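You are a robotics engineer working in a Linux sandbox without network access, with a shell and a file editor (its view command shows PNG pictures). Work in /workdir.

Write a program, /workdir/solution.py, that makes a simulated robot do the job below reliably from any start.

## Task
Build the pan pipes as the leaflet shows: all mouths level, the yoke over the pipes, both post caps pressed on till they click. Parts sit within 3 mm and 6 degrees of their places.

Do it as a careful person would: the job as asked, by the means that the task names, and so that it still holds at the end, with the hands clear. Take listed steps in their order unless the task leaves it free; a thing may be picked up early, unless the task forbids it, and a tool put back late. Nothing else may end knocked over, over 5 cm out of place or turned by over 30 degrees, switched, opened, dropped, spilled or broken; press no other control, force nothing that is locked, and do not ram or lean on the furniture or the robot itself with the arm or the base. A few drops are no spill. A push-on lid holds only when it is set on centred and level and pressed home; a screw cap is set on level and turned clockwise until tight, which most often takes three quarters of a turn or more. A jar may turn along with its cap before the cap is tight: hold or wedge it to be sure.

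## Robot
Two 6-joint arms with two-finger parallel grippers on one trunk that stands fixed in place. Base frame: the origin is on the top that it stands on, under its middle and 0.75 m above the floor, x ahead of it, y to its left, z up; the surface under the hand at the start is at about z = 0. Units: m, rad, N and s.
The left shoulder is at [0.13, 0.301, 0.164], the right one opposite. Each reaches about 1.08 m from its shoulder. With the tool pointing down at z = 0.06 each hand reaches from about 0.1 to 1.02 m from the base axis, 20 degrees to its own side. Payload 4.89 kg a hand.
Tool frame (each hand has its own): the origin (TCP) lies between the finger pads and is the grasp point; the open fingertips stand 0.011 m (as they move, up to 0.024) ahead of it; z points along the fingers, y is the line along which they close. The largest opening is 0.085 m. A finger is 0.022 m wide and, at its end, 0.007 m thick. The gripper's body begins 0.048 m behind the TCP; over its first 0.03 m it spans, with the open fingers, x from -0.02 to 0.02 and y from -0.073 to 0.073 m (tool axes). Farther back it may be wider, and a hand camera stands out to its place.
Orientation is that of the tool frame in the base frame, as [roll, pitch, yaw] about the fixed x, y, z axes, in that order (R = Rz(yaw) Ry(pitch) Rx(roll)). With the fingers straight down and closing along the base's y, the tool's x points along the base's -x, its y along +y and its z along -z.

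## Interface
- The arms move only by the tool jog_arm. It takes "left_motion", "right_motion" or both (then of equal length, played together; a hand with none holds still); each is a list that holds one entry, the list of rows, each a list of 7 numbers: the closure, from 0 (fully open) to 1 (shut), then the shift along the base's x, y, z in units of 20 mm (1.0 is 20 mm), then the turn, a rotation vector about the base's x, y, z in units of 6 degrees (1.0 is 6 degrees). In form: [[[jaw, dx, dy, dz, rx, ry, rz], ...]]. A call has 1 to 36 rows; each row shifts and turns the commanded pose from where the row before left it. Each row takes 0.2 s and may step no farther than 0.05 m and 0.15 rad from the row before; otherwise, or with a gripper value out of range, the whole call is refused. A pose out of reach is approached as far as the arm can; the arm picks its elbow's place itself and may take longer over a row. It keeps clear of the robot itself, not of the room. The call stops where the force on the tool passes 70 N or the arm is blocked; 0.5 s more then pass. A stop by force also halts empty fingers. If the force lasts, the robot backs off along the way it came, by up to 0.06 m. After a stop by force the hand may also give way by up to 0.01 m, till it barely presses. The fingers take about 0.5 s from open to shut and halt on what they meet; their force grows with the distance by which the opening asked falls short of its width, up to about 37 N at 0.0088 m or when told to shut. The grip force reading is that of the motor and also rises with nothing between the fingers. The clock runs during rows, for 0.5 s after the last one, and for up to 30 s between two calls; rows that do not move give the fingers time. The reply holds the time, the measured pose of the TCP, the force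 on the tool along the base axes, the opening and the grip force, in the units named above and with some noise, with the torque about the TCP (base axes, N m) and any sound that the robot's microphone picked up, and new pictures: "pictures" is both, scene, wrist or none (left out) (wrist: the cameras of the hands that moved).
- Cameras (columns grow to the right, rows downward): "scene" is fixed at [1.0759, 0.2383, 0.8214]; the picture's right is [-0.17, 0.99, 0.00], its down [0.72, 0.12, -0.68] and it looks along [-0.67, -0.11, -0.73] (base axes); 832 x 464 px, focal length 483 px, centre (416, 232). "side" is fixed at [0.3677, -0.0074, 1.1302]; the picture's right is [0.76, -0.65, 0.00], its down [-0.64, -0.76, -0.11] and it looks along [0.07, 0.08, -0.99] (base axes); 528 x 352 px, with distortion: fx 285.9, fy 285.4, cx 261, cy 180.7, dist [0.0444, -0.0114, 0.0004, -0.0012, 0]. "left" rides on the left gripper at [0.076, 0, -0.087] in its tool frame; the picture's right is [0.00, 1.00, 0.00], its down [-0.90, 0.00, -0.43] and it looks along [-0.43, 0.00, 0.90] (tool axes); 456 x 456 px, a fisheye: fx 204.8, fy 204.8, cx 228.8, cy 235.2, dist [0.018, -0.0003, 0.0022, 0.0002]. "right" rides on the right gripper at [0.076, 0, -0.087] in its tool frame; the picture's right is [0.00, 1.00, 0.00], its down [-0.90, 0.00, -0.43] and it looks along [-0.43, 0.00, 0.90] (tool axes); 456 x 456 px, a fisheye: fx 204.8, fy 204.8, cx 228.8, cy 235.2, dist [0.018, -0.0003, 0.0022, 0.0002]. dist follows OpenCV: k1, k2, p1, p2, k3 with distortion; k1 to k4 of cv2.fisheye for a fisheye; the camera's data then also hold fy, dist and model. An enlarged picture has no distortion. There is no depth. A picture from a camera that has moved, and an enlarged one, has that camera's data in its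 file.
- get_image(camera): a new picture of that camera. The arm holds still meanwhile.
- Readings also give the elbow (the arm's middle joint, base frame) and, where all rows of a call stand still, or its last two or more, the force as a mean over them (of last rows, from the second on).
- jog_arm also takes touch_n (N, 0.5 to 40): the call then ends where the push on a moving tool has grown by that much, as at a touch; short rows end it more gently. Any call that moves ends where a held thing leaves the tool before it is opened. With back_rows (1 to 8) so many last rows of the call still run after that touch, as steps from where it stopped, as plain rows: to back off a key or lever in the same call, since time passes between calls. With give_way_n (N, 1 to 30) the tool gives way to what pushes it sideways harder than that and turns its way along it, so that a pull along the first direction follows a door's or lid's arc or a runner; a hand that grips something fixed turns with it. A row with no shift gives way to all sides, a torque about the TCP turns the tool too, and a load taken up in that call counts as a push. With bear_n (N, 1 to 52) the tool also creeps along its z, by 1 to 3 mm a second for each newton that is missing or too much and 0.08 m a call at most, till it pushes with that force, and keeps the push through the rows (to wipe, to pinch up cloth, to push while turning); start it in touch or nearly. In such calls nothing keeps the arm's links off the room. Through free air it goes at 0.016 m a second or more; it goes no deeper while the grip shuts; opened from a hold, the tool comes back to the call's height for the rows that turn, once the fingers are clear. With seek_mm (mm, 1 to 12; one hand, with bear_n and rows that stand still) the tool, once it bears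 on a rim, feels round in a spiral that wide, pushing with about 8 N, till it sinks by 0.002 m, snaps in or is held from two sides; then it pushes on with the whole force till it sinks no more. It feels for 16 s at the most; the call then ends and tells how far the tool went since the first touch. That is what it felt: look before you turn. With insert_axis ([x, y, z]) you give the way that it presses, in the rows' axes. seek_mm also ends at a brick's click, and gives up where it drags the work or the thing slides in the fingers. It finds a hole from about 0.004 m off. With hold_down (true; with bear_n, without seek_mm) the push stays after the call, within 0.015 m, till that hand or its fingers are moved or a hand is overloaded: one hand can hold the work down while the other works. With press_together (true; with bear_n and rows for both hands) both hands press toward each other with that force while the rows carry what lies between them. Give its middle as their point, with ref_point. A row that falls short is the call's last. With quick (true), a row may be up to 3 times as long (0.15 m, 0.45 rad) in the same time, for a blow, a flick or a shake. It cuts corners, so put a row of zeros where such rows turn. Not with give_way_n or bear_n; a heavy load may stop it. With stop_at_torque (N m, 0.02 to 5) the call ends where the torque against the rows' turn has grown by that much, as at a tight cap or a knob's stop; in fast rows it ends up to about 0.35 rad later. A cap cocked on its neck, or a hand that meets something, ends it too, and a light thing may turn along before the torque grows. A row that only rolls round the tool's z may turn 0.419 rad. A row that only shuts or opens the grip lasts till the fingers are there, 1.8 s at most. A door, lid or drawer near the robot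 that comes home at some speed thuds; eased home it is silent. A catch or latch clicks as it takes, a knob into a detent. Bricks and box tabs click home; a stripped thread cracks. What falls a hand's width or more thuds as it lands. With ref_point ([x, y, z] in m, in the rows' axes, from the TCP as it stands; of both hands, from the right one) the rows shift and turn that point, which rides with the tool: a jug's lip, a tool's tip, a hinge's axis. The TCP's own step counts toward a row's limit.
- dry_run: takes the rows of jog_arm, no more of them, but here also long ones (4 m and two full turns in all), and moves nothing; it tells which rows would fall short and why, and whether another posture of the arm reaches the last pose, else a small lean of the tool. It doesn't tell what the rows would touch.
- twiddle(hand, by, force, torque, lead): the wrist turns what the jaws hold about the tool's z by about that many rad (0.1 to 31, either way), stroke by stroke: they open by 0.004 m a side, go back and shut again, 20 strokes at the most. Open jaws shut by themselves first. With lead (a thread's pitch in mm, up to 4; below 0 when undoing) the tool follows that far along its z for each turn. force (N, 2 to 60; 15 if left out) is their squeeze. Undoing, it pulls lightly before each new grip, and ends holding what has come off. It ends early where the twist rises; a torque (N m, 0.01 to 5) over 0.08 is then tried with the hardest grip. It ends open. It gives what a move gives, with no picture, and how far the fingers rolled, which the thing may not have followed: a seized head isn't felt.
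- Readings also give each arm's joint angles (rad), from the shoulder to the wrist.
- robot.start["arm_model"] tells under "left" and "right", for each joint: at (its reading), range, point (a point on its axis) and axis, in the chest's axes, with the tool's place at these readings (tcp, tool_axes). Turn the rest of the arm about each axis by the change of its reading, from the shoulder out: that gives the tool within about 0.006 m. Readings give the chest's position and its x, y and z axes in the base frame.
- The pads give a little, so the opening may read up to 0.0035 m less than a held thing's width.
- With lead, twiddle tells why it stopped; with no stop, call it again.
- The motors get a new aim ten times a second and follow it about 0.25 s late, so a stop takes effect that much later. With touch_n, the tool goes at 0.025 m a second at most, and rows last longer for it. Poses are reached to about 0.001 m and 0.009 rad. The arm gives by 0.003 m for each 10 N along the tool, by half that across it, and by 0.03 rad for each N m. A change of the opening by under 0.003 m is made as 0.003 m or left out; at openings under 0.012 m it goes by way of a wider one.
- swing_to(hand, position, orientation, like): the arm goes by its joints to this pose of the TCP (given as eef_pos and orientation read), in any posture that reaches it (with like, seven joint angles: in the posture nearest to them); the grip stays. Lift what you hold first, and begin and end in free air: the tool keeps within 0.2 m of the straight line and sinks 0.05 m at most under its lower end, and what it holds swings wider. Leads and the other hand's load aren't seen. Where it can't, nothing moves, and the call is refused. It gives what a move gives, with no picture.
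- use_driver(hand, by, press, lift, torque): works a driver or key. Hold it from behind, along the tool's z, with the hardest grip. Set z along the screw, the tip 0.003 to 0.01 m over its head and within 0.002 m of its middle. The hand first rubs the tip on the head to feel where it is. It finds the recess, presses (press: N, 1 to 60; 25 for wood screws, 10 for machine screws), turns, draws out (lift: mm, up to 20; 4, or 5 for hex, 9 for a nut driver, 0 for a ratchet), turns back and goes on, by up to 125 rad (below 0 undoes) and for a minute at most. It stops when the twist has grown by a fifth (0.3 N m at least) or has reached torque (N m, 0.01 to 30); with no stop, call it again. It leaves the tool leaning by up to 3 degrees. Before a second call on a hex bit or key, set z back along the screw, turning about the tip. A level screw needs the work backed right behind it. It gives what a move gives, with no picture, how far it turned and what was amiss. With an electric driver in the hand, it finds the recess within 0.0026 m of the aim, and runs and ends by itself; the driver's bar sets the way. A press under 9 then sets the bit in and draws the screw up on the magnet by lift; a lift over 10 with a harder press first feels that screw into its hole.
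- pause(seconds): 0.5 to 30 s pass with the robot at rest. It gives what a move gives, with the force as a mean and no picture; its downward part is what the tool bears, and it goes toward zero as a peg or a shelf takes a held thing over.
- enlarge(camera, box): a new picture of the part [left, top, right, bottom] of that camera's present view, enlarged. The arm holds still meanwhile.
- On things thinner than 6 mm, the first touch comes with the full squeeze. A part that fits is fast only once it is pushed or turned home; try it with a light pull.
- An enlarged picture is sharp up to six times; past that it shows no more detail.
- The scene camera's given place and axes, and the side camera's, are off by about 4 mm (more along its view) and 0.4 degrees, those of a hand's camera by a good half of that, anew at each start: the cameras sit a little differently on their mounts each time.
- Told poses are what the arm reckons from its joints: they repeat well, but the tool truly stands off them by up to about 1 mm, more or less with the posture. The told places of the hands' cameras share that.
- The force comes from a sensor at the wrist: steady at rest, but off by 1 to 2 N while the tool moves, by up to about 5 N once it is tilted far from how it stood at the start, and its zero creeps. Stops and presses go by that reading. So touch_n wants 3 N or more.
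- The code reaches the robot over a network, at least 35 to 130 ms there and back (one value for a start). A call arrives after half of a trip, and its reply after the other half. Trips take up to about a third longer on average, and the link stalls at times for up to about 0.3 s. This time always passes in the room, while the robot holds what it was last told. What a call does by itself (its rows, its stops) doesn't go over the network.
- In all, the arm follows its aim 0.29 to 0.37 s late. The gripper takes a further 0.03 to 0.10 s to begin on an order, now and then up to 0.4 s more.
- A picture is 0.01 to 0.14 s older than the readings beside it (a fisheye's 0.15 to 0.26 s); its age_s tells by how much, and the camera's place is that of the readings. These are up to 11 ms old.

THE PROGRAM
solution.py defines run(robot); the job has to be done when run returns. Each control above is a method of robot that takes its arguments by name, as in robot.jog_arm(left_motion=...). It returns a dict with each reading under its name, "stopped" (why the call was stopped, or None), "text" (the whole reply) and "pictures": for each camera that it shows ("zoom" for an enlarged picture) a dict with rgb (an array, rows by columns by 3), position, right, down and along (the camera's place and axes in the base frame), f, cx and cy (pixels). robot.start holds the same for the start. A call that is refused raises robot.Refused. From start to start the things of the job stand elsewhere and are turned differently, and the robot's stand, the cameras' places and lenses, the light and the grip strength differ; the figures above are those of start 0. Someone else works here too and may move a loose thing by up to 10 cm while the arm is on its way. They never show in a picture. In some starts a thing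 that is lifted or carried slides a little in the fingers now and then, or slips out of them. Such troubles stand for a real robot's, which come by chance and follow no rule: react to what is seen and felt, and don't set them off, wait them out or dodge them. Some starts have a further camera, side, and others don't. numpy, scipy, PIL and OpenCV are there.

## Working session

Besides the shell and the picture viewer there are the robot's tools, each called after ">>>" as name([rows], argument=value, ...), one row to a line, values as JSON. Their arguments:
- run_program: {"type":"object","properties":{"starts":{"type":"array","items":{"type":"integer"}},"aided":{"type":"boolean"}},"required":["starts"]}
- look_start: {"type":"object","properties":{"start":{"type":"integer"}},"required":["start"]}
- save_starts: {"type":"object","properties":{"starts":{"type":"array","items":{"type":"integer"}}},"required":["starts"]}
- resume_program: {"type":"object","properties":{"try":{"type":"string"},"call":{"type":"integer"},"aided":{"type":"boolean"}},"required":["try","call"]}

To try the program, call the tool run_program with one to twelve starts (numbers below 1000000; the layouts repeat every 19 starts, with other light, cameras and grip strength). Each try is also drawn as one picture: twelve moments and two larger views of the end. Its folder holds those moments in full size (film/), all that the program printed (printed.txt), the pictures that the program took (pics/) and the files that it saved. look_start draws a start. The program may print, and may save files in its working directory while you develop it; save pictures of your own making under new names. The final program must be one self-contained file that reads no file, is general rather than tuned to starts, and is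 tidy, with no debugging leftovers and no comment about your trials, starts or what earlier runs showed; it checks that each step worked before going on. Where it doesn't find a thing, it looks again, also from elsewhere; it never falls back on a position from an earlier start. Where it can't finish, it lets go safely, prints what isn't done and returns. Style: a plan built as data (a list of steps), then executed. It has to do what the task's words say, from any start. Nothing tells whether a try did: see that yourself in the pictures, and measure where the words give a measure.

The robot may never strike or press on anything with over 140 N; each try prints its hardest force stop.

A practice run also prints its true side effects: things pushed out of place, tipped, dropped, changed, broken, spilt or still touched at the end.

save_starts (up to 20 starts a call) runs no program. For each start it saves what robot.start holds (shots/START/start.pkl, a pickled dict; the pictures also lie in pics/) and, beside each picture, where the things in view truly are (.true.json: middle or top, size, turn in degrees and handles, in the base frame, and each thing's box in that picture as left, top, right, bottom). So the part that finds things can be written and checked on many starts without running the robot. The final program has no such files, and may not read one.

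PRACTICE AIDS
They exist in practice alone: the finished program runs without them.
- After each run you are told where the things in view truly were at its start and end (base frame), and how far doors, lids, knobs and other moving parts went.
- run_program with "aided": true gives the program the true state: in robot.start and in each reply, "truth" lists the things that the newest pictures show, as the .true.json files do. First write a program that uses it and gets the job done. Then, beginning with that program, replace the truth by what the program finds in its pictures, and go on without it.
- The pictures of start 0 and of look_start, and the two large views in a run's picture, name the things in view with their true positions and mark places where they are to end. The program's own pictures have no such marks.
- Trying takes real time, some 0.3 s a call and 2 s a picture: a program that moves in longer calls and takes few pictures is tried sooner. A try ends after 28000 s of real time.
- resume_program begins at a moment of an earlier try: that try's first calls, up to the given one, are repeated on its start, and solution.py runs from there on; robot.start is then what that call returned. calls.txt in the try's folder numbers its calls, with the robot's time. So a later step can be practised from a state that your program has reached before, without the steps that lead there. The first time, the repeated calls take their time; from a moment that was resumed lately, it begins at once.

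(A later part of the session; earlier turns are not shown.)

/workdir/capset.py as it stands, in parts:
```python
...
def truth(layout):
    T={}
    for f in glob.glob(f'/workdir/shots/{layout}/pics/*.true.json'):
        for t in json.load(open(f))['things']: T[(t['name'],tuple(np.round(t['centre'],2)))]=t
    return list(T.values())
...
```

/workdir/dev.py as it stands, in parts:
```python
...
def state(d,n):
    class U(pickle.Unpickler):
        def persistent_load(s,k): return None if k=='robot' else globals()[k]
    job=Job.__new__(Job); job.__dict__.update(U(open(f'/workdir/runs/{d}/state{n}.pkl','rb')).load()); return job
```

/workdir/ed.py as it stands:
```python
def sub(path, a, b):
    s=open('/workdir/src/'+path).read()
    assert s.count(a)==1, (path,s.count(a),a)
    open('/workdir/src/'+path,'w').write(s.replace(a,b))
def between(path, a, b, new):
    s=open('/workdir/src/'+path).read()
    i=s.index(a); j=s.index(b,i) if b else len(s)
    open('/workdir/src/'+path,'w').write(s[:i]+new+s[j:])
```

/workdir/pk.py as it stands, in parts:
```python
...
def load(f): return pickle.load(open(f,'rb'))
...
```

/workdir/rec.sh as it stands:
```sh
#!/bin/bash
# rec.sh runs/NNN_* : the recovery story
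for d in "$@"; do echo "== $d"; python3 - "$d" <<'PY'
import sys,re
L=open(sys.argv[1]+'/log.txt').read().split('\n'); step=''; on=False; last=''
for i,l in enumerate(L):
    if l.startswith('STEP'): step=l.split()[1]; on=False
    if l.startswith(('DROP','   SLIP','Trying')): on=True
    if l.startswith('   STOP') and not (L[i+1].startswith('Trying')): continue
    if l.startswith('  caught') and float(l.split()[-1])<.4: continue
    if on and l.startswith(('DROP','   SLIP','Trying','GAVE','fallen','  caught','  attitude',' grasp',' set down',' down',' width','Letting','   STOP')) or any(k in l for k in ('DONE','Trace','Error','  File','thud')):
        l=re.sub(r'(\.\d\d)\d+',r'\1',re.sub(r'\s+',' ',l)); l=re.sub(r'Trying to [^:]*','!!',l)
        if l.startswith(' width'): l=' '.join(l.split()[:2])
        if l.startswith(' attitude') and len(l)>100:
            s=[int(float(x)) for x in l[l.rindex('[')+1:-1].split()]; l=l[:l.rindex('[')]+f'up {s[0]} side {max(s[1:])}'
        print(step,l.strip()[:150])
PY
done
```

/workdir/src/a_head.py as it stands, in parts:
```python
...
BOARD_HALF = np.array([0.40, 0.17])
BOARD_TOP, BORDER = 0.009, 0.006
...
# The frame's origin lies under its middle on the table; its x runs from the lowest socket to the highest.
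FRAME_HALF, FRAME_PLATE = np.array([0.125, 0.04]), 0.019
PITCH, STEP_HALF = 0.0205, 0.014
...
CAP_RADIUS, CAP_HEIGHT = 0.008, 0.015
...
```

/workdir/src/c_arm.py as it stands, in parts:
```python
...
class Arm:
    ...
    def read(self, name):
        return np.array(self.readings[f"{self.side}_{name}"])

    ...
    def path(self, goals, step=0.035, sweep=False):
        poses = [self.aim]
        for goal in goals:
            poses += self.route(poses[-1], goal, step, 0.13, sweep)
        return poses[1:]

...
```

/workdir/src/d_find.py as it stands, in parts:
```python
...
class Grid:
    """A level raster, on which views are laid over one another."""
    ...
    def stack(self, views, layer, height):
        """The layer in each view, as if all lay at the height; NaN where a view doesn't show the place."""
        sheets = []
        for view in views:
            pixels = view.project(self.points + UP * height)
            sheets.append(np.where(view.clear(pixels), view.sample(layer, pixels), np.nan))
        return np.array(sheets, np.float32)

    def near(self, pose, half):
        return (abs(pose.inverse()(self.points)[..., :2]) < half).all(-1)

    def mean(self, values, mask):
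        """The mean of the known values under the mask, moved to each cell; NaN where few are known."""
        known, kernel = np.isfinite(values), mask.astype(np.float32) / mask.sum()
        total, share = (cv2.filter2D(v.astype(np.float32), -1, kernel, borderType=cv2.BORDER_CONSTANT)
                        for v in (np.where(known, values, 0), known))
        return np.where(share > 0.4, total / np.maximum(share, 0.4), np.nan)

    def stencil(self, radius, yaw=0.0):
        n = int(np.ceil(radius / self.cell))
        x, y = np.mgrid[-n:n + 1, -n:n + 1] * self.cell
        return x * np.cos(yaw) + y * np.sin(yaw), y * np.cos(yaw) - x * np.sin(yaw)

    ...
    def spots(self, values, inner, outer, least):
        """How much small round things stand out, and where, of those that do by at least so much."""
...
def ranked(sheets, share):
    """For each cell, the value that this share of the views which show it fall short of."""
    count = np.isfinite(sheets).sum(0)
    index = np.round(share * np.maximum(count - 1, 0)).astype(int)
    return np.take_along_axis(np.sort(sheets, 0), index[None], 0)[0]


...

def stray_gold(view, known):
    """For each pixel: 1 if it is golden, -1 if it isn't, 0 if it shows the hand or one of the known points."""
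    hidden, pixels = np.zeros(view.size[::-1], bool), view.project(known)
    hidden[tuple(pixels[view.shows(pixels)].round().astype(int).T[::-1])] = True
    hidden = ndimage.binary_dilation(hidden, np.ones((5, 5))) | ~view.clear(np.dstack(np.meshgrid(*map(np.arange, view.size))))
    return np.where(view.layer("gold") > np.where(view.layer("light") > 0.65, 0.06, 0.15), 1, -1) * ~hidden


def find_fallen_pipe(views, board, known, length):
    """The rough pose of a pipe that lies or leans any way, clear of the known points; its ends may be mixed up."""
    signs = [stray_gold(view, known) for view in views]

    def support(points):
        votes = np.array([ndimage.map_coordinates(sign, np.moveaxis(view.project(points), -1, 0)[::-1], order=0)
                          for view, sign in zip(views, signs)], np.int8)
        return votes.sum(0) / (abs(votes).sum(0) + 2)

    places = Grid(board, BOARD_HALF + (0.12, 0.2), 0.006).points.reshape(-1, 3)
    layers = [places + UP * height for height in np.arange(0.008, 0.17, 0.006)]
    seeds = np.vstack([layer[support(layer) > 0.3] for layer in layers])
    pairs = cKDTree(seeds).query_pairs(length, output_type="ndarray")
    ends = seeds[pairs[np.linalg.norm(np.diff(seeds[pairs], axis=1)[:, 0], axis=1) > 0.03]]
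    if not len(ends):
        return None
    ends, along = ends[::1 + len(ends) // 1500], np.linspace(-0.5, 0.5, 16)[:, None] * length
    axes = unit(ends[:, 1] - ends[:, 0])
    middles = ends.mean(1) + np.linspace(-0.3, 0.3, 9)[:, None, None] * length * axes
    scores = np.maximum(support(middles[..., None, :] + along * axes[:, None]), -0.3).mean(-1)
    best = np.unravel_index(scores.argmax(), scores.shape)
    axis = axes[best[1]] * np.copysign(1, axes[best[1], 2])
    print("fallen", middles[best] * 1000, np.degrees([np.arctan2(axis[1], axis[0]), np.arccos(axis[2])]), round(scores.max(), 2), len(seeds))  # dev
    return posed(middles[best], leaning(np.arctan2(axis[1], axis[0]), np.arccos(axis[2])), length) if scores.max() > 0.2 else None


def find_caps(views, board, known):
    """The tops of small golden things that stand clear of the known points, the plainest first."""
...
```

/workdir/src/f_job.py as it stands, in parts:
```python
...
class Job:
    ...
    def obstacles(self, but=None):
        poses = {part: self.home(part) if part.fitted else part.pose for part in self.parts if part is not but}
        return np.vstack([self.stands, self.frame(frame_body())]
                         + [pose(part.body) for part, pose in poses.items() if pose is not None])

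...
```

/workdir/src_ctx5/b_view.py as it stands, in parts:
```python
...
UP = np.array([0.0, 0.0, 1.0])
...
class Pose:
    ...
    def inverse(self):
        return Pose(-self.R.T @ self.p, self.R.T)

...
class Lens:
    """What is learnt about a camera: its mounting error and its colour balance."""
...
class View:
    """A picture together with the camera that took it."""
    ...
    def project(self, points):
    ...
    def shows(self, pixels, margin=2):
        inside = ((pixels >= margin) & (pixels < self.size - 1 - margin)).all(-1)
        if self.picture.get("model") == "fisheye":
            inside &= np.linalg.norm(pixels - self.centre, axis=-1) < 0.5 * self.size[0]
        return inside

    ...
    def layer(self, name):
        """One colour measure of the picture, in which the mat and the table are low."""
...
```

>>> run_program(starts=[2,16,0,12], aided=true)

```text
start 2: the program ran to its end; ended at 424 s after 233 calls; force stops 0; side effects: none; picture: runs/030_start2/film.png
truly, at the start (base frame, m): do pipe middle [0.405, 0.47, 0.096], turned -90.0 degrees; re pipe middle [0.305, 0.05, 0.087], turned -90.0 degrees; mi pipe middle [0.305, 0.54, 0.079], turned -90.0 degrees; fa pipe middle [0.405, -0.02, 0.075], turned -90.0 degrees; sol pipe middle [0.305, 0.47, 0.069], turned -90.0 degrees; la pipe middle [0.305, -0.09, 0.063], turned -90.0 degrees; si pipe middle [0.305, 0.61, 0.057], turned -90.0 degrees; high do pipe middle [0.405, 0.05, 0.055], turned -90.0 degrees; high re pipe middle [0.405, 0.54, 0.051], turned -90.0 degrees; pipe yoke middle [0.215, 0.26, 0.025], turned -90.0 degrees; post cap middle [0.436, 0.494, 0.017], turned -14.0 degrees; post cap middle [0.359, -0.053, 0.017], turned -99.0 degrees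; bar lamp arm middle [0.475, 1.046, 0.322], turned to -0.0 degrees (shut 0.0, open 50.0); bar lamp middle [0.475, 0.945, 0.142], turned 0.0 degrees; bar lamp switch middle [0.44, 0.945, 0.023], turned to -0.0 degrees (shut 0.0, open 24.0); headphones middle [0.122, 0.895, 0.02], turned 100.0 degrees
truly, at the end (base frame, m): do pipe middle [0.759, 0.524, 0.008], turned 178.0 degrees; re pipe middle [0.305, 0.05, 0.087], turned -90.0 degrees; mi pipe middle [0.305, 0.54, 0.079], turned -90.0 degrees; fa pipe middle [0.405, -0.02, 0.075], turned -90.0 degrees; sol pipe middle [0.305, 0.47, 0.069], turned -90.0 degrees; la pipe middle [0.305, -0.09, 0.063], turned -90.0 degrees; si pipe middle [0.305, 0.61, 0.057], turned -90.0 degrees; high do pipe middle [0.405, 0.05, 0.055], turned -90.0 degrees; high re pipe middle [0.406, 0.539, 0.051], turned -92.0 degrees; pipe yoke middle [0.215, 0.26, 0.025], turned -90.0 degrees; post cap middle [0.436, 0.494, 0.017], turned -14.0 degrees; post cap middle [0.359, -0.053, 0.017], turned -99.0 degrees; rubber stamp middle [0.23, -0.9, 0.034], turned -90.0 degrees; label printer letter q key middle [0.285, -0.182, 0.026], slid to -0.0 (shut 0.0, open 0.003); label printer letter a key middle [0.267, -0.187, 0.026], slid to -0.0 (shut 0.0, open 0.003); label printer letter z key middle [0.249, -0.192, 0.026], slid to -0.0 (shut 0.0, open 0.003)
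truly, parts that move: bar lamp arm turns from 0 (shut) to 50 (open) degrees: -0 at the start, -0 to -0 on the way, -0 at the end; bar lamp switch turns from 0 (shut) to 24 (open) degrees: -0 at the start, -0 to -0 on the way, -0 at the end; electric pencil sharpener start key slides from 0 (shut) to 3 (open) mm: -0 at the start, -0 to -0 on the way, -0 at the end; electric pencil sharpener shavings drawer slides from 0 (shut) to 70 (open) mm: 0 at the start, 0 to 0 on the way, 0 at the end; label printer battery cover turns from 0 (shut) to 115 (open) degrees: 0 at the start, 0 to 0 on the way, 0 at the end; label printer letter q key slides from 0 (shut) to 3 (open) mm: -0 at the start, -0 to -0 on the way, -0 at the end; label printer letter w key slides from 0 (shut) to 3 (open) mm: -0 at the start, -0 to -0 on the way, -0 at the end; label printer letter a key slides from 0 (shut) to 3 (open) mm: -0 at the start, -0 to -0 on the way, -0 at the end

start 16: the program ran to its end; ended at 1369 s after 858 calls; force stops 0; side effects: none; picture: runs/030_start16/film.png
truly, at the start (base frame, m): do pipe middle [0.405, 0.37, 0.096], turned -90.0 degrees; re pipe middle [0.305, -0.05, 0.087], turned -90.0 degrees; mi pipe middle [0.305, 0.44, 0.079], turned -90.0 degrees; fa pipe middle [0.405, -0.12, 0.075], turned -90.0 degrees; sol pipe middle [0.305, 0.37, 0.069], turned -90.0 degrees; la pipe middle [0.305, -0.19, 0.063], turned -90.0 degrees; si pipe middle [0.305, 0.51, 0.057], turned -90.0 degrees; high do pipe middle [0.405, -0.05, 0.055], turned -90.0 degrees; high re pipe middle [0.405, 0.44, 0.051], turned -90.0 degrees; pipe yoke middle [0.215, 0.16, 0.025], turned -90.0 degrees; post cap middle [0.435, 0.164, 0.017], turned 51.0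 degrees; post cap middle [0.249, -0.012, 0.017], turned 6.0 degrees; pan pipe frame middle [0.36, 0.16, 0.09], turned -90.0 degrees; electric pencil sharpener start key middle [0.555, 0.312, 0.112], slid to -0.0 (shut 0.0, open 0.003); pan pipe work board middle [0.325, 0.16, 0.016], turned -90.0 degrees; battery charger middle [0.578, 0.07, 0.014], turned -90.0 degrees
truly, at the end (base frame, m): do pipe middle [0.36, 0.242, 0.11], turned -90.0 degrees; re pipe middle [0.359, 0.222, 0.119], turned -77.0 degrees; mi pipe middle [0.36, 0.201, 0.127], turned -93.0 degrees; fa pipe middle [0.36, 0.18, 0.131], turned -104.0 degrees; sol pipe middle [0.36, 0.16, 0.137], turned -90.0 degrees; la pipe middle [0.36, 0.139, 0.143], turned -90.0 degrees; si pipe middle [0.36, 0.119, 0.148], turned -90.0 degrees; high do pipe middle [0.36, 0.098, 0.151], turned 113.0 degrees; high re pipe middle [0.36, 0.078, 0.155], turned -90.0 degrees; pipe yoke middle [0.36, 0.16, 0.159], turned -90.0 degrees; post cap middle [0.359, 0.266, 0.171], turned 99.0 degrees; post cap middle [0.345, 0.048, 0.03], turned 49.0 degrees; rubber stamp middle [0.23, -1.0, 0.034], turned -90.0 degrees; record card middle [0.23, -0.867, 0.001], turned -86.0 degrees; record card middle [0.33, -0.874, 0.001], turned -97.0 degrees; card terminal six key middle [0.259, -0.734, 0.028], slid to -0.0 (shut 0.0, open 0.003)
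truly, parts that move: electric pencil sharpener start key slides from 0 (shut) to 3 (open) mm: -0 at the start, -0 to -0 on the way, -0 at the end; card terminal three key slides from 0 (shut) to 3 (open) mm: -0 at the start, -0 to -0 on the way, -0 at the end; card terminal six key slides from 0 (shut) to 3 (open) mm: -0 at the start, -0 to -0 on the way, -0 at the end; electric pencil sharpener shavings drawer slides from 0 (shut) to 70 (open) mm: 0 at the start, 0 to 0 on the way, 0 at the end; label printer battery cover turns from 0 (shut) to 115 (open) degrees: 0 at the start, 0 to 0 on the way, 0 at the end; label printer letter q key slides from 0 (shut) to 3 (open) mm: -0 at the start, -0 to -0 on the way, -0 at the end; label printer letter w key slides from 0 (shut) to 3 (open) mm: -0 at the start, -0 to -0 on the way, -0 at the end; label printer letter a key slides from 0 (shut) to 3 (open) mm: -0 at the start, -0 to -0 on the way, -0 at the end

start 0: the program ran to its end; ended at 472 s after 275 calls; force stops 0; side effects: none; picture: runs/030_start0/film.png
truly, at the start (base frame, m): do pipe middle [0.405, 0.27, 0.096], turned -90.0 degrees; re pipe middle [0.305, -0.15, 0.087], turned -90.0 degrees; mi pipe middle [0.305, 0.34, 0.079], turned -90.0 degrees; fa pipe middle [0.405, -0.22, 0.075], turned -90.0 degrees; sol pipe middle [0.305, 0.27, 0.069], turned -90.0 degrees; la pipe middle [0.305, -0.29, 0.063], turned -90.0 degrees; si pipe middle [0.305, 0.41, 0.057], turned -90.0 degrees; high do pipe middle [0.405, -0.15, 0.055], turned -90.0 degrees; high re pipe middle [0.405, 0.34, 0.051], turned -90.0 degrees; pipe yoke middle [0.215, 0.06, 0.025], turned -90.0 degrees; post cap middle [0.371, 0.419, 0.017], turned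 10.0 degrees; post cap middle [0.173, 0.074, 0.017], turned 159.0 degrees; electric pencil sharpener start key middle [0.555, 0.212, 0.112], slid to -0.0 (shut 0.0, open 0.003); battery charger middle [0.578, -0.03, 0.014], turned -90.0 degrees; battery charger plug middle [0.745, -0.1, 0.075], turned -90.0 degrees; electric pencil sharpener middle [0.59, 0.2, 0.055], turned -90.0 degrees
truly, at the end (base frame, m): do pipe middle [0.36, 0.142, 0.11], turned -90.0 degrees; re pipe middle [0.511, -0.023, 0.008], turned 178.0 degrees; mi pipe middle [0.305, 0.34, 0.079], turned -90.0 degrees; fa pipe middle [0.405, -0.22, 0.075], turned -90.0 degrees; sol pipe middle [0.305, 0.27, 0.069], turned -90.0 degrees; la pipe middle [0.305, -0.29, 0.063], turned -90.0 degrees; si pipe middle [0.305, 0.41, 0.057], turned -90.0 degrees; high do pipe middle [0.405, -0.15, 0.055], turned -90.0 degrees; high re pipe middle [0.405, 0.34, 0.051], turned -90.0 degrees; pipe yoke middle [0.215, 0.06, 0.025], turned -90.0 degrees; post cap middle [0.371, 0.419, 0.017], turned 10.0 degrees; post cap middle [0.173, 0.074, 0.017], turned 159.0 degrees; electric pencil sharpener start key middle [0.555, 0.212, 0.112], slid to -0.0 (shut 0.0, open 0.003); card terminal six key middle [0.259, -0.834, 0.028], slid to -0.0 (shut 0.0, open 0.003); card terminal three key middle [0.28, -0.834, 0.028], slid to -0.0 (shut 0.0, open 0.003); card terminal nine key middle [0.238, -0.834, 0.028], slid to -0.0 (shut 0.0, open 0.003)
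truly, parts that move: electric pencil sharpener start key slides from 0 (shut) to 3 (open) mm: -0 at the start, -0 to -0 on the way, -0 at the end; card terminal three key slides from 0 (shut) to 3 (open) mm: -0 at the start, -0 to -0 on the way, -0 at the end; card terminal six key slides from 0 (shut) to 3 (open) mm: -0 at the start, -0 to -0 on the way, -0 at the end; card terminal nine key slides from 0 (shut) to 3 (open) mm: -0 at the start, -0 to -0 on the way, -0 at the end; card terminal two key slides from 0 (shut) to 3 (open) mm: -0 at the start, -0 to -0 on the way, -0 at the end; card terminal confirm key slides from 0 (shut) to 3 (open) mm: -0 at the start, -0 to -0 on the way, -0 at the end; electric pencil sharpener shavings drawer slides from 0 (shut) to 70 (open) mm: 0 at the start, 0 to 0 on the way, 0 at the end; label printer battery cover turns from 0 (shut) to 115 (open) degrees: 0 at the start, 0 to 0 on the way, 0 at the end

start 12: the program ran to its end; ended at 1279 s after 756 calls; force stops 0; side effects: none; picture: runs/030_start12/film.png
truly, at the start (base frame, m): do pipe middle [0.405, 0.52, 0.096], turned -90.0 degrees; re pipe middle [0.305, 0.1, 0.087], turned -90.0 degrees; mi pipe middle [0.305, 0.59, 0.079], turned -90.0 degrees; fa pipe middle [0.405, 0.03, 0.075], turned -90.0 degrees; sol pipe middle [0.305, 0.52, 0.069], turned -90.0 degrees; la pipe middle [0.305, -0.04, 0.063], turned -90.0 degrees; si pipe middle [0.305, 0.66, 0.057], turned -90.0 degrees; high do pipe middle [0.405, 0.1, 0.055], turned -90.0 degrees; high re pipe middle [0.405, 0.59, 0.051], turned -90.0 degrees; pipe yoke middle [0.215, 0.31, 0.025], turned -90.0 degrees; post cap middle [0.147, 0.316, 0.008], turned -9.0 degrees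; post cap middle [0.379, 0.149, 0.017], turned -76.0 degrees; electric pencil sharpener start key middle [0.555, 0.462, 0.112], slid to -0.0 (shut 0.0, open 0.003); label printer battery cover middle [0.351, -0.155, 0.032], turned to 0.0 degrees (shut 0.0, open 115.0); label printer letter q key middle [0.285, -0.132, 0.026], slid to -0.0 (shut 0.0, open 0.003); electric pencil sharpener middle [0.59, 0.45, 0.055], turned -90.0 degrees
truly, at the end (base frame, m): do pipe middle [0.357, 0.394, 0.11], turned -91.0 degrees; re pipe middle [0.357, 0.374, 0.119], turned -82.0 degrees; mi pipe middle [0.357, 0.353, 0.127], turned -153.0 degrees; fa pipe middle [0.356, 0.333, 0.131], turned -91.0 degrees; sol pipe middle [0.356, 0.312, 0.137], turned 55.0 degrees; la pipe middle [0.356, 0.292, 0.143], turned -88.0 degrees; si pipe middle [0.356, 0.271, 0.149], turned -77.0 degrees; high do pipe middle [0.465, 0.261, 0.055], turned -101.0 degrees; high re pipe middle [0.403, 0.59, 0.051], turned -90.0 degrees; pipe yoke middle [0.214, 0.31, 0.025], turned -90.0 degrees; post cap middle [0.145, 0.316, 0.008], turned -11.0 degrees; post cap middle [0.378, 0.149, 0.017], turned -76.0 degrees; pan pipe frame middle [0.356, 0.312, 0.09], turned -91.0 degrees; electric pencil sharpener start key middle [0.555, 0.462, 0.112], slid to -0.0 (shut 0.0, open 0.003); rubber stamp middle [0.23, -0.85, 0.034], turned -90.0 degrees; battery charger middle [0.578, 0.22, 0.014], turned -90.0 degrees
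truly, parts that move: electric pencil sharpener start key slides from 0 (shut) to 3 (open) mm: -0 at the start, -0 to -0 on the way, -0 at the end; label printer battery cover turns from 0 (shut) to 115 (open) degrees: 0 at the start, 0 to 0 on the way, 0 at the end; label printer letter q key slides from 0 (shut) to 3 (open) mm: -0 at the start, -0 to -0 on the way, -0 at the end; electric pencil sharpener shavings drawer slides from 0 (shut) to 70 (open) mm: 0 at the start, 0 to 0 on the way, 0 at the end; label printer letter w key slides from 0 (shut) to 3 (open) mm: -0 at the start, -0 to -0 on the way, -0 at the end; label printer letter a key slides from 0 (shut) to 3 (open) mm: -0 at the start, -0 to -0 on the way, -0 at the end; label printer letter z key slides from 0 (shut) to 3 (open) mm: -0 at the start, -0 to -0 on the way, -0 at the end; label printer power key slides from 0 (shut) to 3 (open) mm: -0 at the start, -0 to -0 on the way, -0 at the end
```

```bash
cd /workdir; ./rec.sh runs/030_*
```

```text
== runs/030_start0
3 DROP re pipe [356. 3.8 355. ]
3 DROP truth [511. -23. 8.] 90
3 fallen [507.4 -21.5 13.1] [90.1 83.7] 0.8 526
3 attitude [510.1 -23.4 8.8] 89.53 0.71 [0.17, 0.00]
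3 grasp re pipe 88 0 1.51 7.5 38.0
3 STOP 237.9 [511.4 -16.1 50.7] [ 1. -0.5 17.2] [-1.2 1.7 2.6] [-6. -9. 1.]
3 !!: the left hand fell short: stopped in row 2 (left hand): the force on the tool changed by as much as was asked; the commanded pose now lies on the 
3 !!: the left hand fell short: out of reach.
3 fallen [509.5 -22.3 8. ] [-94.3 90. ] 0.84 497
3 attitude [510.2 -22.4 8.3] 90.08 0.71 [0.01, 0.16]
3 grasp re pipe 88 0 1.51 7.5 38.0
3 STOP 415.3 [511.4 -14.3 50.6] [ 0.8 0.3 17.1] [-0.6 0.5 2.9] [ 8. -8. -1.]
3 !!: the left hand fell short: stopped in row 2 (left hand): the force on the tool changed by as much as was asked; the commanded pose now lies on the 
3 grasp re pipe 270 0 0.12 9.0 38.0
3 !!: the re pipe is not where it was.
3 GAVE UP
3 DONE 472.4
== runs/030_start12
4 DROP mi pipe [364.6 414.1 339.4]
4 DROP truth [357. 533. 17.] 90
4 fallen [358. 533.7 11.9] [-84.2 78.7] 0.82 418
4 attitude [356.6 532.9 17.3] 89.60 0.79 [0.00, 0.15]
4 grasp mi pipe 276 0 1.73 9.0 38.0
4 width 0.01
4 set down [239.6 160. 17. ] [ 90. 240. -0.4] 0.24
4 down [-0.6 -0.4 -0. ] [0. 0.8 2. ]
4 attitude [201.1 99.9 17.3] 90.19 0.92 [0.06, 0.00]
4 grasp mi pipe 240 45 0.34 9.0 38.0
4 width 0.01
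4 set down [224.9 119.1 149.1] [ 0. 240.2 -45.3] 0.12
4 down [-0.4 0.4 -0.3] [-1.4 2.4 -0.8]
4 grasp mi pipe 270 0 0.12 9.0 38.0
4 width 0.01
6 DROP sol pipe [304.5 519.9 285.2]
6 DROP truth [299. 519. 69.] 7
6 grasp sol pipe 270 0 0.12 9.0 38.0
6 width 0.01
6 !!: the sol pipe did not go in.
7 DROP la pipe [347.9 46.2 306.5]
7 DROP truth [345. 35. 63.] 1
7 grasp la pipe 270 0 0.12 9.0 38.0
7 width 0.01
8 DROP si pipe [302.1 659.4 264.4]
8 DROP truth [302. 660. 57.] 0
8 grasp si pipe 270 0 0.12 9.0 38.0
8 width 0.01
9 DROP high do pipe [371.5 222.2 291.3]
9 DROP truth [376. 209. 68.] 0
9 fallen [374.7 203.9 69.7] [90.1 5.7] 0.58 152
9 attitude [375.2 209.7 66.8] 0.18 0.82 [0.35, 0.00]
9 grasp high do pipe 158 45 2.48 9.0 38.0
9 !!: the high do pipe is not where it was.
9 fallen [378.3 211.5 50.9] [0.1 4.8] 0.64 161
9 attitude [375.2 209.6 34.4] 0.44 0.74 [0.00, 0.02]
9 !!: the high do pipe is out of reach.
9 fallen [374.7 205.5 55.4] [0. 0.] 0.62 141
9 attitude [375.1 209.4 67.1] 0.18 0.92 [0.35, 0.00]
9 grasp high do pipe 158 45 2.27 9.0 38.0
9 !!: the high do pipe is not where it was.
9 fallen [374.7 205.5 61.1] [0. 0.] 0.64 126
9 attitude [375.1 209.5 67.4] 0.19 0.87 [0.35, 0.00]
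9 grasp high do pipe 158 45 2.12 9.0 38.0
9 width 0.01
9 set down [244.8 139.1 100.9] [ 0. 157.4 45.1] 0.26
9 down [-0.3 -0.7 -0.6] [0. 1.6 1. ]
9 grasp high do pipe 270 0 0.12 9.0 38.0
9 width 0.01
9 !!: the frame is not where it was.
9 GAVE UP
9 set down [464.4 259.7 100.9] [ 0. 270.1 0.7] 0.23
9 down [0.2 0.6 2.5] [0.3 0.4 1.8]
9 DONE 1279.0
== runs/030_start16
4 DROP mi pipe [304.6 440.4 338.8]
4 DROP truth [304. 440. 79.] 1
4 grasp mi pipe 270 0 0.12 9.0 38.0
4 width 0.01
9 DROP high do pipe [360.2 99.1 290.6]
9 DROP truth [450. -17. 17.] 90
9 grasp high do pipe 270 0 0.12 9.0 38.0
9 !!: the high do pipe is not where it was.
9 fallen [451.2 -18.8 15.5] [126.2 77.6] 0.72 195
9 attitude [450.2 -17.3 16.9] 90.05 0.95 [0.35, 0.00]
9 grasp high do pipe 307 0 0.9 9.0 24.0
9 width 0.01
9 set down [245.6 -64.9 17. ] [ 90. 270. 0.1] 0.06
9 down [ 0.2 0.7 -0.5] [-0.7 0.2 0.2]
9 attitude [ 246.7 -110.5 16.9] 89.98 0.97 [0.37, 0.00]
9 grasp high do pipe 270 45 0.34 9.0 38.0
9 width 0.01
9 set down [225.3 -70.9 100.9] [ 0. 270.3 -45.2] 0.09
9 down [ 0.8 -0.2 0.5] [-0.9 4. -0.2]
9 grasp high do pipe 270 0 0.12 9.0 38.0
9 width 0.01
12 DROP post cap [292.5 40.6 260. ]
12 DROP truth [435. 164. 17.] 0
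12 DROP truth [309. 65. 17.] 0
12 attitude [435. 164.1 17.1] 0.0 up 77 side 43
12 grasp post cap 128 22 1.19 9.0 32.0
12 width 0.01
12 set down [244.8 169.1 24. ] [ 0. 120. 21.9] 0.24
12 down [-0. 0.2 0.5] [-0.4 1.8 0.2]
12 attitude [244. 168.8 16.8] 0.0 up 75 side 40
12 grasp post cap 90 0 0.16 9.0 32.0
12 width 0.01
12 DROP post cap [359.7 266.2 220. ]
12 DROP truth [280. 327. 17.] 90
12 DROP truth [309. 65. 17.] 0
12 attitude [280.4 327.2 17.2] 89.99 up 19 side 61
12 grasp post cap 207 38 0.8 9.0 32.0
12 width 0.01
12 set down [260.7 187.1 24. ] [ 0. 207.6 -15. ] 0.18
12 down [0.1 0.1 0.3] [-1.2 0.5 -0.7]
12 attitude [259.1 186.8 16.6] 0.0 up 81 side 40
12 grasp post cap 90 0 0.17 9.0 32.0
12 width 0.01
14 SLIP 1046.9 [246.1 3.6 63.2] stopped in row 8 (left hand): the held thing left the tool; the commanded pose is now the measured one
14 !!: the part slipped out of the fingers.
14 attitude [276.2 32.8 16.7] 0.0 up 79 side 43
14 grasp post cap 270 0 0.21 9.0 32.0
14 width 0.01
14 DROP post cap [360. 54. 260.]
14 DROP truth [359. 266. 171.] 0
14 DROP truth [345. 48. 30.] 0
14 attitude [162.8 94.6 15.9] 89.99 up 10 side 19
14 !!: the post cap can't be made out.
14 attitude [162.7 85.2 16.2] 89.99 up 8 side 15
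14 !!: the post cap can't be made out.
14 attitude [162.3 112.6 17. ] 89.99 up 8 side 19
14 !!: the post cap can't be made out.
14 attitude [162.4 38. 16. ] 89.99 up 6 side 12
14 !!: the post cap can't be made out.
14 GAVE UP
14 DONE 1369.0
== runs/030_start2
2 DROP do pipe [400.4 441.4 373.5]
2 DROP truth [759. 524. 8.] 90
2 fallen [426.5 492.1 24.3] [-168.6 29.5] -0.01 50
2 !!: the do pipe is not to be seen.
2 fallen [704.4 358.8 74.8] [-125.4 59.8] 0.31 128
2 !!: the do pipe can't be made out.
2 fallen [707.9 433.9 71.1] [-120.8 62.8] 0.43 64
2 !!: the do pipe can't be made out.
2 fallen [687.2 385.1 89. ] [-116.4 56.1] 0.1 62
2 !!: the do pipe is not to be seen.
2 GAVE UP
2 DONE 424.2
```

```bash
cd /workdir && grep -H -B3 "SLIP\|left the tool" runs/*/log.txt | grep -v "STOP" | cut -c1-210 | head -50
```

```text
runs/022_start29/log.txt-Trying to put on the second cap: the frame is not where it was.
runs/022_start29/log.txt-   again [ -0.4   1.2 -11.3]
runs/022_start29/log.txt-   HEARD thud 583.5 [448.5 382.5 279.4]
runs/022_start29/log.txt:   SLIP 583.5 [448.5 382.5 279.4] stopped in row 5 (left hand): the held thing left the tool; the commanded pose is now the measured one
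--
runs/022_start37/log.txt-  yoke [215.  110.2  28. ] -90.09601818518715 0.8559063222648102 0.82
runs/022_start37/log.txt-  yoke [214.9 110.2  28.5] -90.02108290366833 0.6227216974017771 0.77
runs/022_start37/log.txt- width 0.0315 32.5 [-0.5 -0.5  0.5]
runs/022_start37/log.txt:   SLIP 378.6 [214.7 110.   74.3] stopped in row 5 (left hand): the held thing left the tool; the commanded pose is now the measured one
--
runs/024_start28/log.txt-  spot [-0.1 -0.3  0. ] -0.5 0.37 1.0
runs/024_start28/log.txt- width 0.0155 36.0 [0.1 0.1 0.4]
runs/024_start28/log.txt-   HEARD thud 198.8 [358.9 350.6 338.2]
runs/024_start28/log.txt:   SLIP 198.8 [358.9 350.6 338.2] stopped in row 16 (left hand): the held thing left the tool; the commanded pose is now the measured one
--
runs/026_start56/log.txt-  cap [385.9 461.   24. ] 1.0 1.0
runs/026_start56/log.txt-  cap [385.7 460.8  24. ] 1.0 1.0
runs/026_start56/log.txt- width 0.0156 36.7 [-0.1 -0.1 -0.6]
runs/026_start56/log.txt:   SLIP 455.6 [385.5 460.7 178. ] stopped in row 5 (left hand): the held thing left the tool; the commanded pose is now the measured one
--
runs/030_start16/log.txt- width 0.0155 33.7 [-3.  -0.6  1.5]
runs/030_start16/log.txt- set down [245.2   9.2  24. ] [ 0. 60. 45.] 0.06408712463581678
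runs/030_start16/log.txt:   SLIP 1046.9 [246.1   3.6  63.2] stopped in row 8 (left hand): the held thing left the tool; the commanded pose is now the measured one
```

```bash
cd /workdir && sed -n '/^STEP 6/,/^STEP 7/p' runs/030_start12/log.txt | cut -c1-170 | grep -v "^caps\|^find\|mouths\|^ \[" | head -70; sed -n '/^STEP 9/,$p' runs/030_start12/log.txt | cut -c1-170 | grep -v "^caps\|^find\|mouths\|^ \[" | tail -42
```

```text
STEP 6 set in the sol pipe 427.1
 grasp sol pipe 270 0 0.12 9.0 38.0
  spot [-0.3  0.6  0. ] -1.0 0.55 1.0
  spot [ 0.1 -0.3  0. ] -0.3 0.43 1.0
 width 0.0156 21.7 [-0.9  0.7  1. ]
DROP sol pipe [304.5 519.9 285.2]
DROP truth [299. 519.  69.] 7
frame [359.7 310.1   0. ] -90.05548884150575 0.83
  caught sol pipe [ 1.2  0.4 10.1] 0.0 0.16
 grasp sol pipe 270 0 0.12 9.0 38.0
  spot [7.9 8.3 0. ] -18.5 0.61 0.91
  spot [-0.6 -0.1  0. ] -1.4 0.56 1.0
  spot [ 0. -0.  0.] -0.8 0.41 1.0
 width 0.0176 21.6 [8.1 0.9 1.5]
 held 9 [ 2.6 -4.4  3.1] [ 11.6 -17.    0. ] [ 4.6 -3.   3.1] 0.73 0.0152 0 0
 held 10 [-0.3  0.5  0.2] [ 6.3 -3.8 -0. ] [0.2 1.2 0.2] 0.86 0.0152 0 0
  frame [-1.6  0.1  0. ] 0.95
 miss [ 1.   0.2 -0. ]
 miss [ 0.7  0.4 -0. ]
 after [357.9 310.2  82. ] 4.3 None [0.  0.4 0.9]
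 after [358.1 310.1  81.6] 3.9 None [-0.6  0.1  3.9]
   again [-0.4  0.3 -2.3]
 held 11 [-0.2  0.9 -0.1] [-24.4  -1.9  -0. ] [-0.  -2.  -0.1] 0.84 0.0152 0 0
  frame [-0.   0.1  0. ] 0.96
 miss [ 0.5  0.  -0. ]
 after [357.9 310.2  84.7] 7.1 None [-0.2  1.2  0.3]
 after [358.3 310.2  81.2] 3.6 None [ 0.7 -0.3  4.1]
 held 12 [0.4 0.2 0.9] [-13.5   1.8  -0. ] [ 0.1 -1.4  0.9] 0.86 0.0152 0 0
  frame [-0.   0.2  0. ] 0.97
 miss [ 0.8  0.  -0. ]
 miss [0.6 0.1 0. ]
 after [358.3 309.9  81.6] 4.0 None [-0.5  0.3  1. ]
 after [358.6 310.   81.6] 4.0 None [-0.3  1.7  3.5]
Trying to set in the sol pipe: the sol pipe did not go in.
frame [358.1 310.2   0. ] -89.83518379458869 0.86
 held 13 [-0.7  3.8 -2.9] [-36.3  -2.1  -0. ] [-0.5 -0.5 -2.8] 0.96 0.0152 0 0
 held 14 [ 0.4  0.4 -0.5] [-5.6  0.1  0. ] [ 0.4 -0.2 -0.5] 0.98 0.0152 0 0
  frame [ 0.1 -0.1  0. ] 0.98
 miss [ 0.5 -0.1  0. ]
 after [358.  309.5  78. ] 0.4 None [0.5 0.6 3. ]
  spot [-0.1 -0.5  0. ] -0.7 0.51 1.0
STEP 7 set in the la pipe 622.3
  attitude [375.2 209.7  66.8] 0.18756651992826326 0.82 [0.353, 0.004]
 grasp high do pipe 158 45 2.48 9.0 38.0
  spot [ 0.1 -0.3  0. ] -4.5 0.5 0.94
Trying to set in the high do pipe: the high do pipe is not where it was.
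frame [358.1 310.3   0. ] -89.88690728963195 0.83
  caught high do pipe [1.  0.3 8.3] 0.0 0.17
fallen [378.3 211.5  50.9] [0.1 4.8] 0.64 161
  attitude [375.2 209.6  34.4] 0.4486201741357857 0.74 [0.004, 0.02]
Trying to set in the high do pipe: the high do pipe is out of reach.
frame [358.1 310.3   0. ] -89.86441540235427 0.86
  caught high do pipe [0.3 0.9 9.1] 0.0 0.19
   again [0.1 0.1 2. ]
fallen [374.7 205.5  55.4] [0. 0.] 0.62 141
  attitude [375.1 209.4  67.1] 0.18142107937901847 0.92 [0.353, 0.003]
 grasp high do pipe 158 45 2.27 9.0 38.0
  spot [0.4 0.2 0. ] -5.8 0.48 0.94
Trying to set in the high do pipe: the high do pipe is not where it was.
   again [0.3 0.5 2. ]
frame [358.1 310.1   0. ] -89.91201420417171 0.84
  caught high do pipe [0.6 0.3 8.1] 0.0 0.16
fallen [374.7 205.5  61.1] [0. 0.] 0.64 126
  attitude [375.1 209.5  67.4] 0.19486858171238983 0.87 [0.35, 0.004]
 grasp high do pipe 158 45 2.12 9.0 38.0
  spot [ 0.2 -0.1  0. ] -3.3 0.51 0.84
  spot [-0.1  0.3  0. ] 0.3 0.56 1.0
 width 0.0156 21.5 [3.3 0.8 1. ]
 set down [244.8 139.1 100.9] [  0.  157.4  45.1] 0.26705538657738825
   STOP 1239.7 [257.9 132.7  86.5] [-0.3 -0.7  4.4] [0.  1.6 1. ] [-27.  -9.  22.]
 down [-0.3 -0.7 -0.6] [0.  1.6 1. ]
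 grasp high do pipe 270 0 0.12 9.0 38.0
  spot [-3.7  1.4  0. ] -1.1 0.52 1.0
  spot [-0.1 -0.2  0. ] -0.4 0.34 1.0
 width 0.0156 22.0 [-0.1  0.6  1.3]
 held 19 [ 0.  -0.3  0.6] [4.4 5.7 0. ] [-0.5  0.1  0.6] 0.83 0.0156 0 0
 held 20 [ 0.1 -0.8  0.1] [5.2 1.3 0. ] [ 0.  -0.3  0.1] 0.91 0.0156 0 0
  frame [-0.2  0.3  0. ] 0.32
Trying to set in the high do pipe: the frame is not where it was.
GAVE UP
 set down [464.4 259.7 100.9] [  0.  270.1   0.7] 0.23807486938339434
   STOP 1271.5 [464.8 262.4  90.6] [0.2 0.6 7.5] [0.3 0.4 1.8] [-12.   6.   1.]
 down [0.2 0.6 2.5] [0.3 0.4 1.8]
DONE 1279.0
```

```bash
cd /workdir
python3 - <<'EOF'
from ed import *
sub('a_head.py','np.array([0.125, 0.04]), 0.019','np.array([0.125, 0.04]), 0.022')
between('d_find.py','def stray_gold','def find_fallen_pipe','''def mask_known(views, known):
    """Gives each view a layer "stray": its gold, but NaN where it shows the hand or one of the known points."""
    for view in views:
        hidden, pixels = np.zeros(view.size[::-1], bool), view.project(known)
        hidden[tuple(pixels[view.shows(pixels)].round().astype(int).T[::-1])] = True
        clear = view.clear(np.dstack(np.meshgrid(*map(np.arange, view.size))))
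        view.layers["stray"] = np.where(clear & ~ndimage.binary_dilation(hidden, np.ones((5, 5))), view.layer("gold"), np.nan)


''')
sub('d_find.py','''    signs = [stray_gold(view, known) for view in views]
''','''    mask_known(views, known)
    signs = [np.nan_to_num(np.sign(view.layer("stray") - np.where(view.layer("light") > 0.65, 0.06, 0.15))) for view in views]
''')
sub('d_find.py','''        return votes.sum(0) / (abs(votes).sum(0) + 2)
''','''        return np.where(points[..., 2] > 0.002, votes.sum(0) / (abs(votes).sum(0) + 2), -1)
''')
EOF
cat capset.py; ls runs/*/state2.pkl | wc -l; ls runs/030_start16/survey*; grep -n "^caps\|STEP 1[24]" runs/030_start16/log.txt | cut -c1-100
```

```text
exec(open('/workdir/dev.py').read())
import re
def truth(layout):
    T={}
    for f in glob.glob(f'/workdir/shots/{layout}/pics/*.true.json'):
        for t in json.load(open(f))['things']: T[(t['name'],tuple(np.round(t['centre'],2)))]=t
    return list(T.values())
def lens_of(d):
    hs=sorted(glob.glob(d+'/held*.pkl'))
    if not hs: return None
    _,_,_,err,gain,_=load(hs[0]); L=Lens(); L.error=err; L.gain=gain; L.calibrated=True; return L
def capzooms():
    out=[]
    for d in sorted(glob.glob('/workdir/runs/0*')):
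        if int(d.split('/')[-1][:3])<14: continue
        L=lens_of(d)
        if L is None: continue
        s=int(d.split('start')[-1]); caps=[np.array(t['centre'])+UP*0.0075 for t in truth(s%19) if 'cap' in t['name']]
        for f in sorted(glob.glob(d+'/pics/*_zoom.json')):
            j=json.load(open(f))
            if j['position'][2]>0.2: continue
            v=View(pic(f.replace('.json','.png')),L)
            for c in caps:
                if np.linalg.norm(v.project(c)-v.size/2)<60: out.append((f,v,c))
    return out
if __name__=='__main__':
    Z=capzooms(); print(len(Z))
    class A:
        def __init__(s,v): s.v=v
        def zoom(s,*a,**k): return s.v
    _p=print
    ims=[]
    for f,v,c in Z:
        cap=Cap(1); cap.pose=Pose(c+(0.002,-0.002,0))
        import io,contextlib
        b=io.StringIO()
        with contextlib.redirect_stdout(b): r=cap.spot(A(v),0.005 if v.picture['f']>1200 else 0.02)
        _p(f[14:].replace('/pics',''),None if r is None else (r.p-c)*1000,b.getvalue().split()[-2:] )
        p=r or Pose(c); im=draw(v,p,[silhouette(v,p,'gold',Cap.SHAPE)],1); u=v.project(c).astype(int); h=int(0.02*v.focal[0]/np.linalg.norm(v.camera.p-c))
        im=cv2.copyMakeBorder(im,h,h,h,h,cv2.BORDER_CONSTANT); ims.append(cv2.resize(im[u[1]:u[1]+2*h,u[0]:u[0]+2*h],(200,200),interpolation=cv2.INTER_AREA))
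    mont(ims,'/workdir/v/a.png',9)
26
runs/030_start16/survey1.pkl
runs/030_start16/survey10.pkl
runs/030_start16/survey11.pkl
runs/030_start16/survey12.pkl
runs/030_start16/survey2.pkl
runs/030_start16/survey3.pkl
runs/030_start16/survey4.pkl
runs/030_start16/survey5.pkl
runs/030_start16/survey6.pkl
runs/030_start16/survey7.pkl
runs/030_start16/survey8.pkl
runs/030_start16/survey9.pkl
26:caps [(0.28, array([249.2, -10.9,  24. ])), (0.28, array([434.8, 165.6,  24. ])), (0.14, array([2
65:caps [(0.29, array([249.2, -10.9,  24. ])), (0.28, array([434.8, 165.6,  24. ])), (0.16, array([2
136:caps [(0.29, array([249.2, -10.9,  24. ])), (0.28, array([434.8, 165.6,  24. ])), (0.15, array([
150:caps [(0.29, array([251.2, -10.8,  24. ])), (0.28, array([436.8, 165.6,  24. ])), (0.13, array([
200:STEP 12 put on the first cap 706.6
212:caps [(0.27, array([434.8, 165.6,  24. ])), (0.19, array([309. ,  67.3,  24. ])), (0.08, array([
232:caps [(0.29, array([280.4, 325.2,  24. ])), (0.21, array([309.1,  65.3,  24. ])), (0.07, array([
261:STEP 14 put on the second cap 1010.1
274:caps [(0.3, array([277.1,  33.2,  24. ])), (0.07, array([161. ,  92.9,  24. ])), (0.07, array([1
286:caps [(0.07, array([159. ,  88.9,  24. ])), (0.07, array([160. , 458.9,  24. ])), (0.07, array([
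292:caps [(0.08, array([159. ,  78.9,  24. ])), (0.06, array([161.8, 554.9,  24. ])), (0.06, array([
298:caps [(0.08, array([158.9, 106.9,  24. ])), (0.07, array([159. ,  72.9,  24. ])), (0.07, array([
304:caps [(0.07, array([159.1,  44.9,  24. ])), (0.07, array([159. ,  76.9,  24. ])), (0.06, array([
```

```bash
cd /workdir && python3 - <<'EOF'
from ed import *
between('d_find.py','def find_caps','''    print("caps"''','''def find_caps(views, board, frame, known):
    """The tops of small golden things that stand clear of the known points, the plainest first."""
    grid, found, low = Grid(board, BOARD_HALF + 0.14, 0.002), [], cKDTree(known[known[:, 2] < 0.06, :2])
    mask_known(views, known)
    floors = np.select([grid.near(frame, FRAME_HALF), grid.near(board, BOARD_HALF + 0.003)], [FRAME_PLATE, BOARD_TOP])
    for floor in (0.0, BOARD_TOP, FRAME_PLATE):
        values = np.minimum(ranked(grid.stack(views, LAYER, floor + 0.008), 0.4), 0.25)
        scores = grid.spots(values, 0.006, 0.017)
        found += [(score, place + UP * (floor + CAP_HEIGHT))
                  for score, place in zip(scores[(floors == floor) & (scores > 0.06)], grid.points[(floors == floor) & (scores > 0.06)])
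                  if low.query(place[:2])[0] > 0.005]
''')
between('d_find.py','    def spots(','def ranked','''    def spots(self, values, inner, outer):
        """How much small round things stand out, at the cells where they do most; 0 elsewhere."""
        distance = np.hypot(*self.stencil(outer))
        score = np.nan_to_num(self.mean(values, distance < inner)
                              - self.mean(values, (distance > outer - 0.004) & (distance <= outer)))
        return score * (score == ndimage.maximum_filter(score, footprint=distance < outer))


''')
EOF
cat > /tmp/c.py <<'EOF'
exec(open('/workdir/capset.py').read().split("def lens_of")[0])
import os,builtins
from multiprocessing import Pool
def print(*a,**k): pass
def marks(job):
    known=job.obstacles(); plate=(abs(job.frame.inverse()(known)) < (*FRAME_HALF + 0.001, FRAME_PLATE + 0.001)).all(1); return known[~plate]
def one(c):
    global LAYER
    d,k=c
    if k==1:
        job=state(d,2); T=[np.array(t['centre']) for t in truth(int(d.split('start')[1])%19) if 'cap' in t['name']]
        for cap in job.caps.values(): cap.pose=None
        lens=job.arm.lens
    else:
        job=state('026_start35',14); T=[np.array(t) for t in {6:[(.435,.164,0),(.309,.065,0)],7:[(.28,.327,0),(.309,.065,0)],8:[(.276,.033,0)]}.get(k,[(.345,.048,0)])]
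        job.caps[1].pose=None; job.caps[-1].pose=None; job.caps[-1].fitted=k>7
        _,_,_,err,gain,_=load(f'runs/{d}/held1.pkl'); lens=Lens(); lens.error=err; lens.gain=gain
    V=[View(p,lens) for p in load(f'runs/{d}/survey{k}.pkl')]; s=f'{d[4:]} {k}'
    for LAYER in ('gold','stray'):
        F=[]
        globals()['print']=lambda *a: F.extend(a[1])
        tops=find_caps(V,job.board,job.frame,marks(job))
        tr=[max([sc for sc,p in F if np.linalg.norm(p[:2]/1000-t[:2])<.008],default=0) for t in T]
        err=[min([np.linalg.norm(p[:2]-t[:2]) for p in tops],default=1)*1000 for t in T]
        fa=max([sc for sc,p in F if all(np.linalg.norm(p[:2]/1000-t[:2])>.016 for t in T)],default=0)
        s+=f' | {tr} e{max(err):.0f} false {fa}'
    return s
C=[(os.path.basename(os.path.dirname(f)),1) for f in sorted(glob.glob('runs/02[246]*/state2.pkl'))]+[('030_start16',k) for k in range(6,13)]
with Pool(2) as P:
    for r in P.imap(one,C): builtins.print(r)
EOF
python3 /tmp/c.py
```

```text
start29 1 | [0.22, 0.27] e3 false 0.13 | [0.22, 0.27] e3 false 0.16
start31 1 | [0.24, 0.24] e2 false 0.15 | [0.24, 0.3] e2 false 0.13
start32 1 | [0.31, 0.28] e2 false 0.13 | [0.31, 0.28] e2 false 0.14
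start33 1 | [0.23, 0.26] e4 false 0.16 | [0.25, 0.26] e4 false 0.15
start37 1 | [0.31, 0.29] e2 false 0.13 | [0.31, 0.29] e2 false 0.15
start39 1 | [0.29, 0.29] e2 false 0.14 | [0.29, 0.29] e2 false 0.17
start24 1 | [0.27, 0.28] e3 false 0.15 | [0.27, 0.28] e1 false 0.1
start25 1 | [0.29, 0.23] e3 false 0.15 | [0.29, 0.23] e3 false 0.09
start26 1 | [0.25, 0.24] e1 false 0.15 | [0.28, 0.25] e3 false 0.09
start27 1 | [0.3, 0.29] e2 false 0.15 | [0.3, 0.29] e2 false 0.08
start28 1 | [0.28, 0.23] e2 false 0.15 | [0.28, 0.23] e2 false 0.12
start30 1 | [0.25, 0.24] e2 false 0.15 | [0.28, 0.24] e1 false 0.09
start34 1 | [0.28, 0.21] e5 false 0.13 | [0.28, 0.24] e1 false 0.08
start50 1 | [0.23, 0.23] e2 false 0.15 | [0.23, 0.28] e6 false 0.08
start35 1 | [0.25, 0.27] e2 false 0.13 | [0.25, 0.27] e2 false 0.1
start36 1 | [0.24, 0.19] e3 false 0.13 | [0.28, 0.19] e3 false 0.09
start47 1 | [0.26, 0.22] e3 false 0.13 | [0.26, 0.22] e3 false 0.1
start48 1 | [0.22, 0.22] e2 false 0.13 | [0.23, 0.22] e2 false 0.09
start56 1 | [0.29, 0.28] e2 false 0.12 | [0.29, 0.28] e2 false 0.09
start58 1 | [0.29, 0.28] e3 false 0.13 | [0.29, 0.28] e3 false 0.08
start16 6 | [0.28, 0.19] e3 false 0.09 | [0.28, 0.26] e3 false 0.08
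start16 7 | [0.3, 0.21] e2 false 0.11 | [0.3, 0.25] e2 false 0.1
start16 8 | [0.3] e0 false 0.09 | [0.3] e0 false 0.09
start16 9 | [0.12] e3 false 0.09 | [0.19] e5 false 0.1
start16 10 | [0.09] e4 false 0.08 | [0.19] e5 false 0.08
start16 11 | [0.15] e3 false 0.11 | [0.18] e3 false 0.09
start16 12 | [0.09] e3 false 0.09 | [0.2] e5 false 0.08
```

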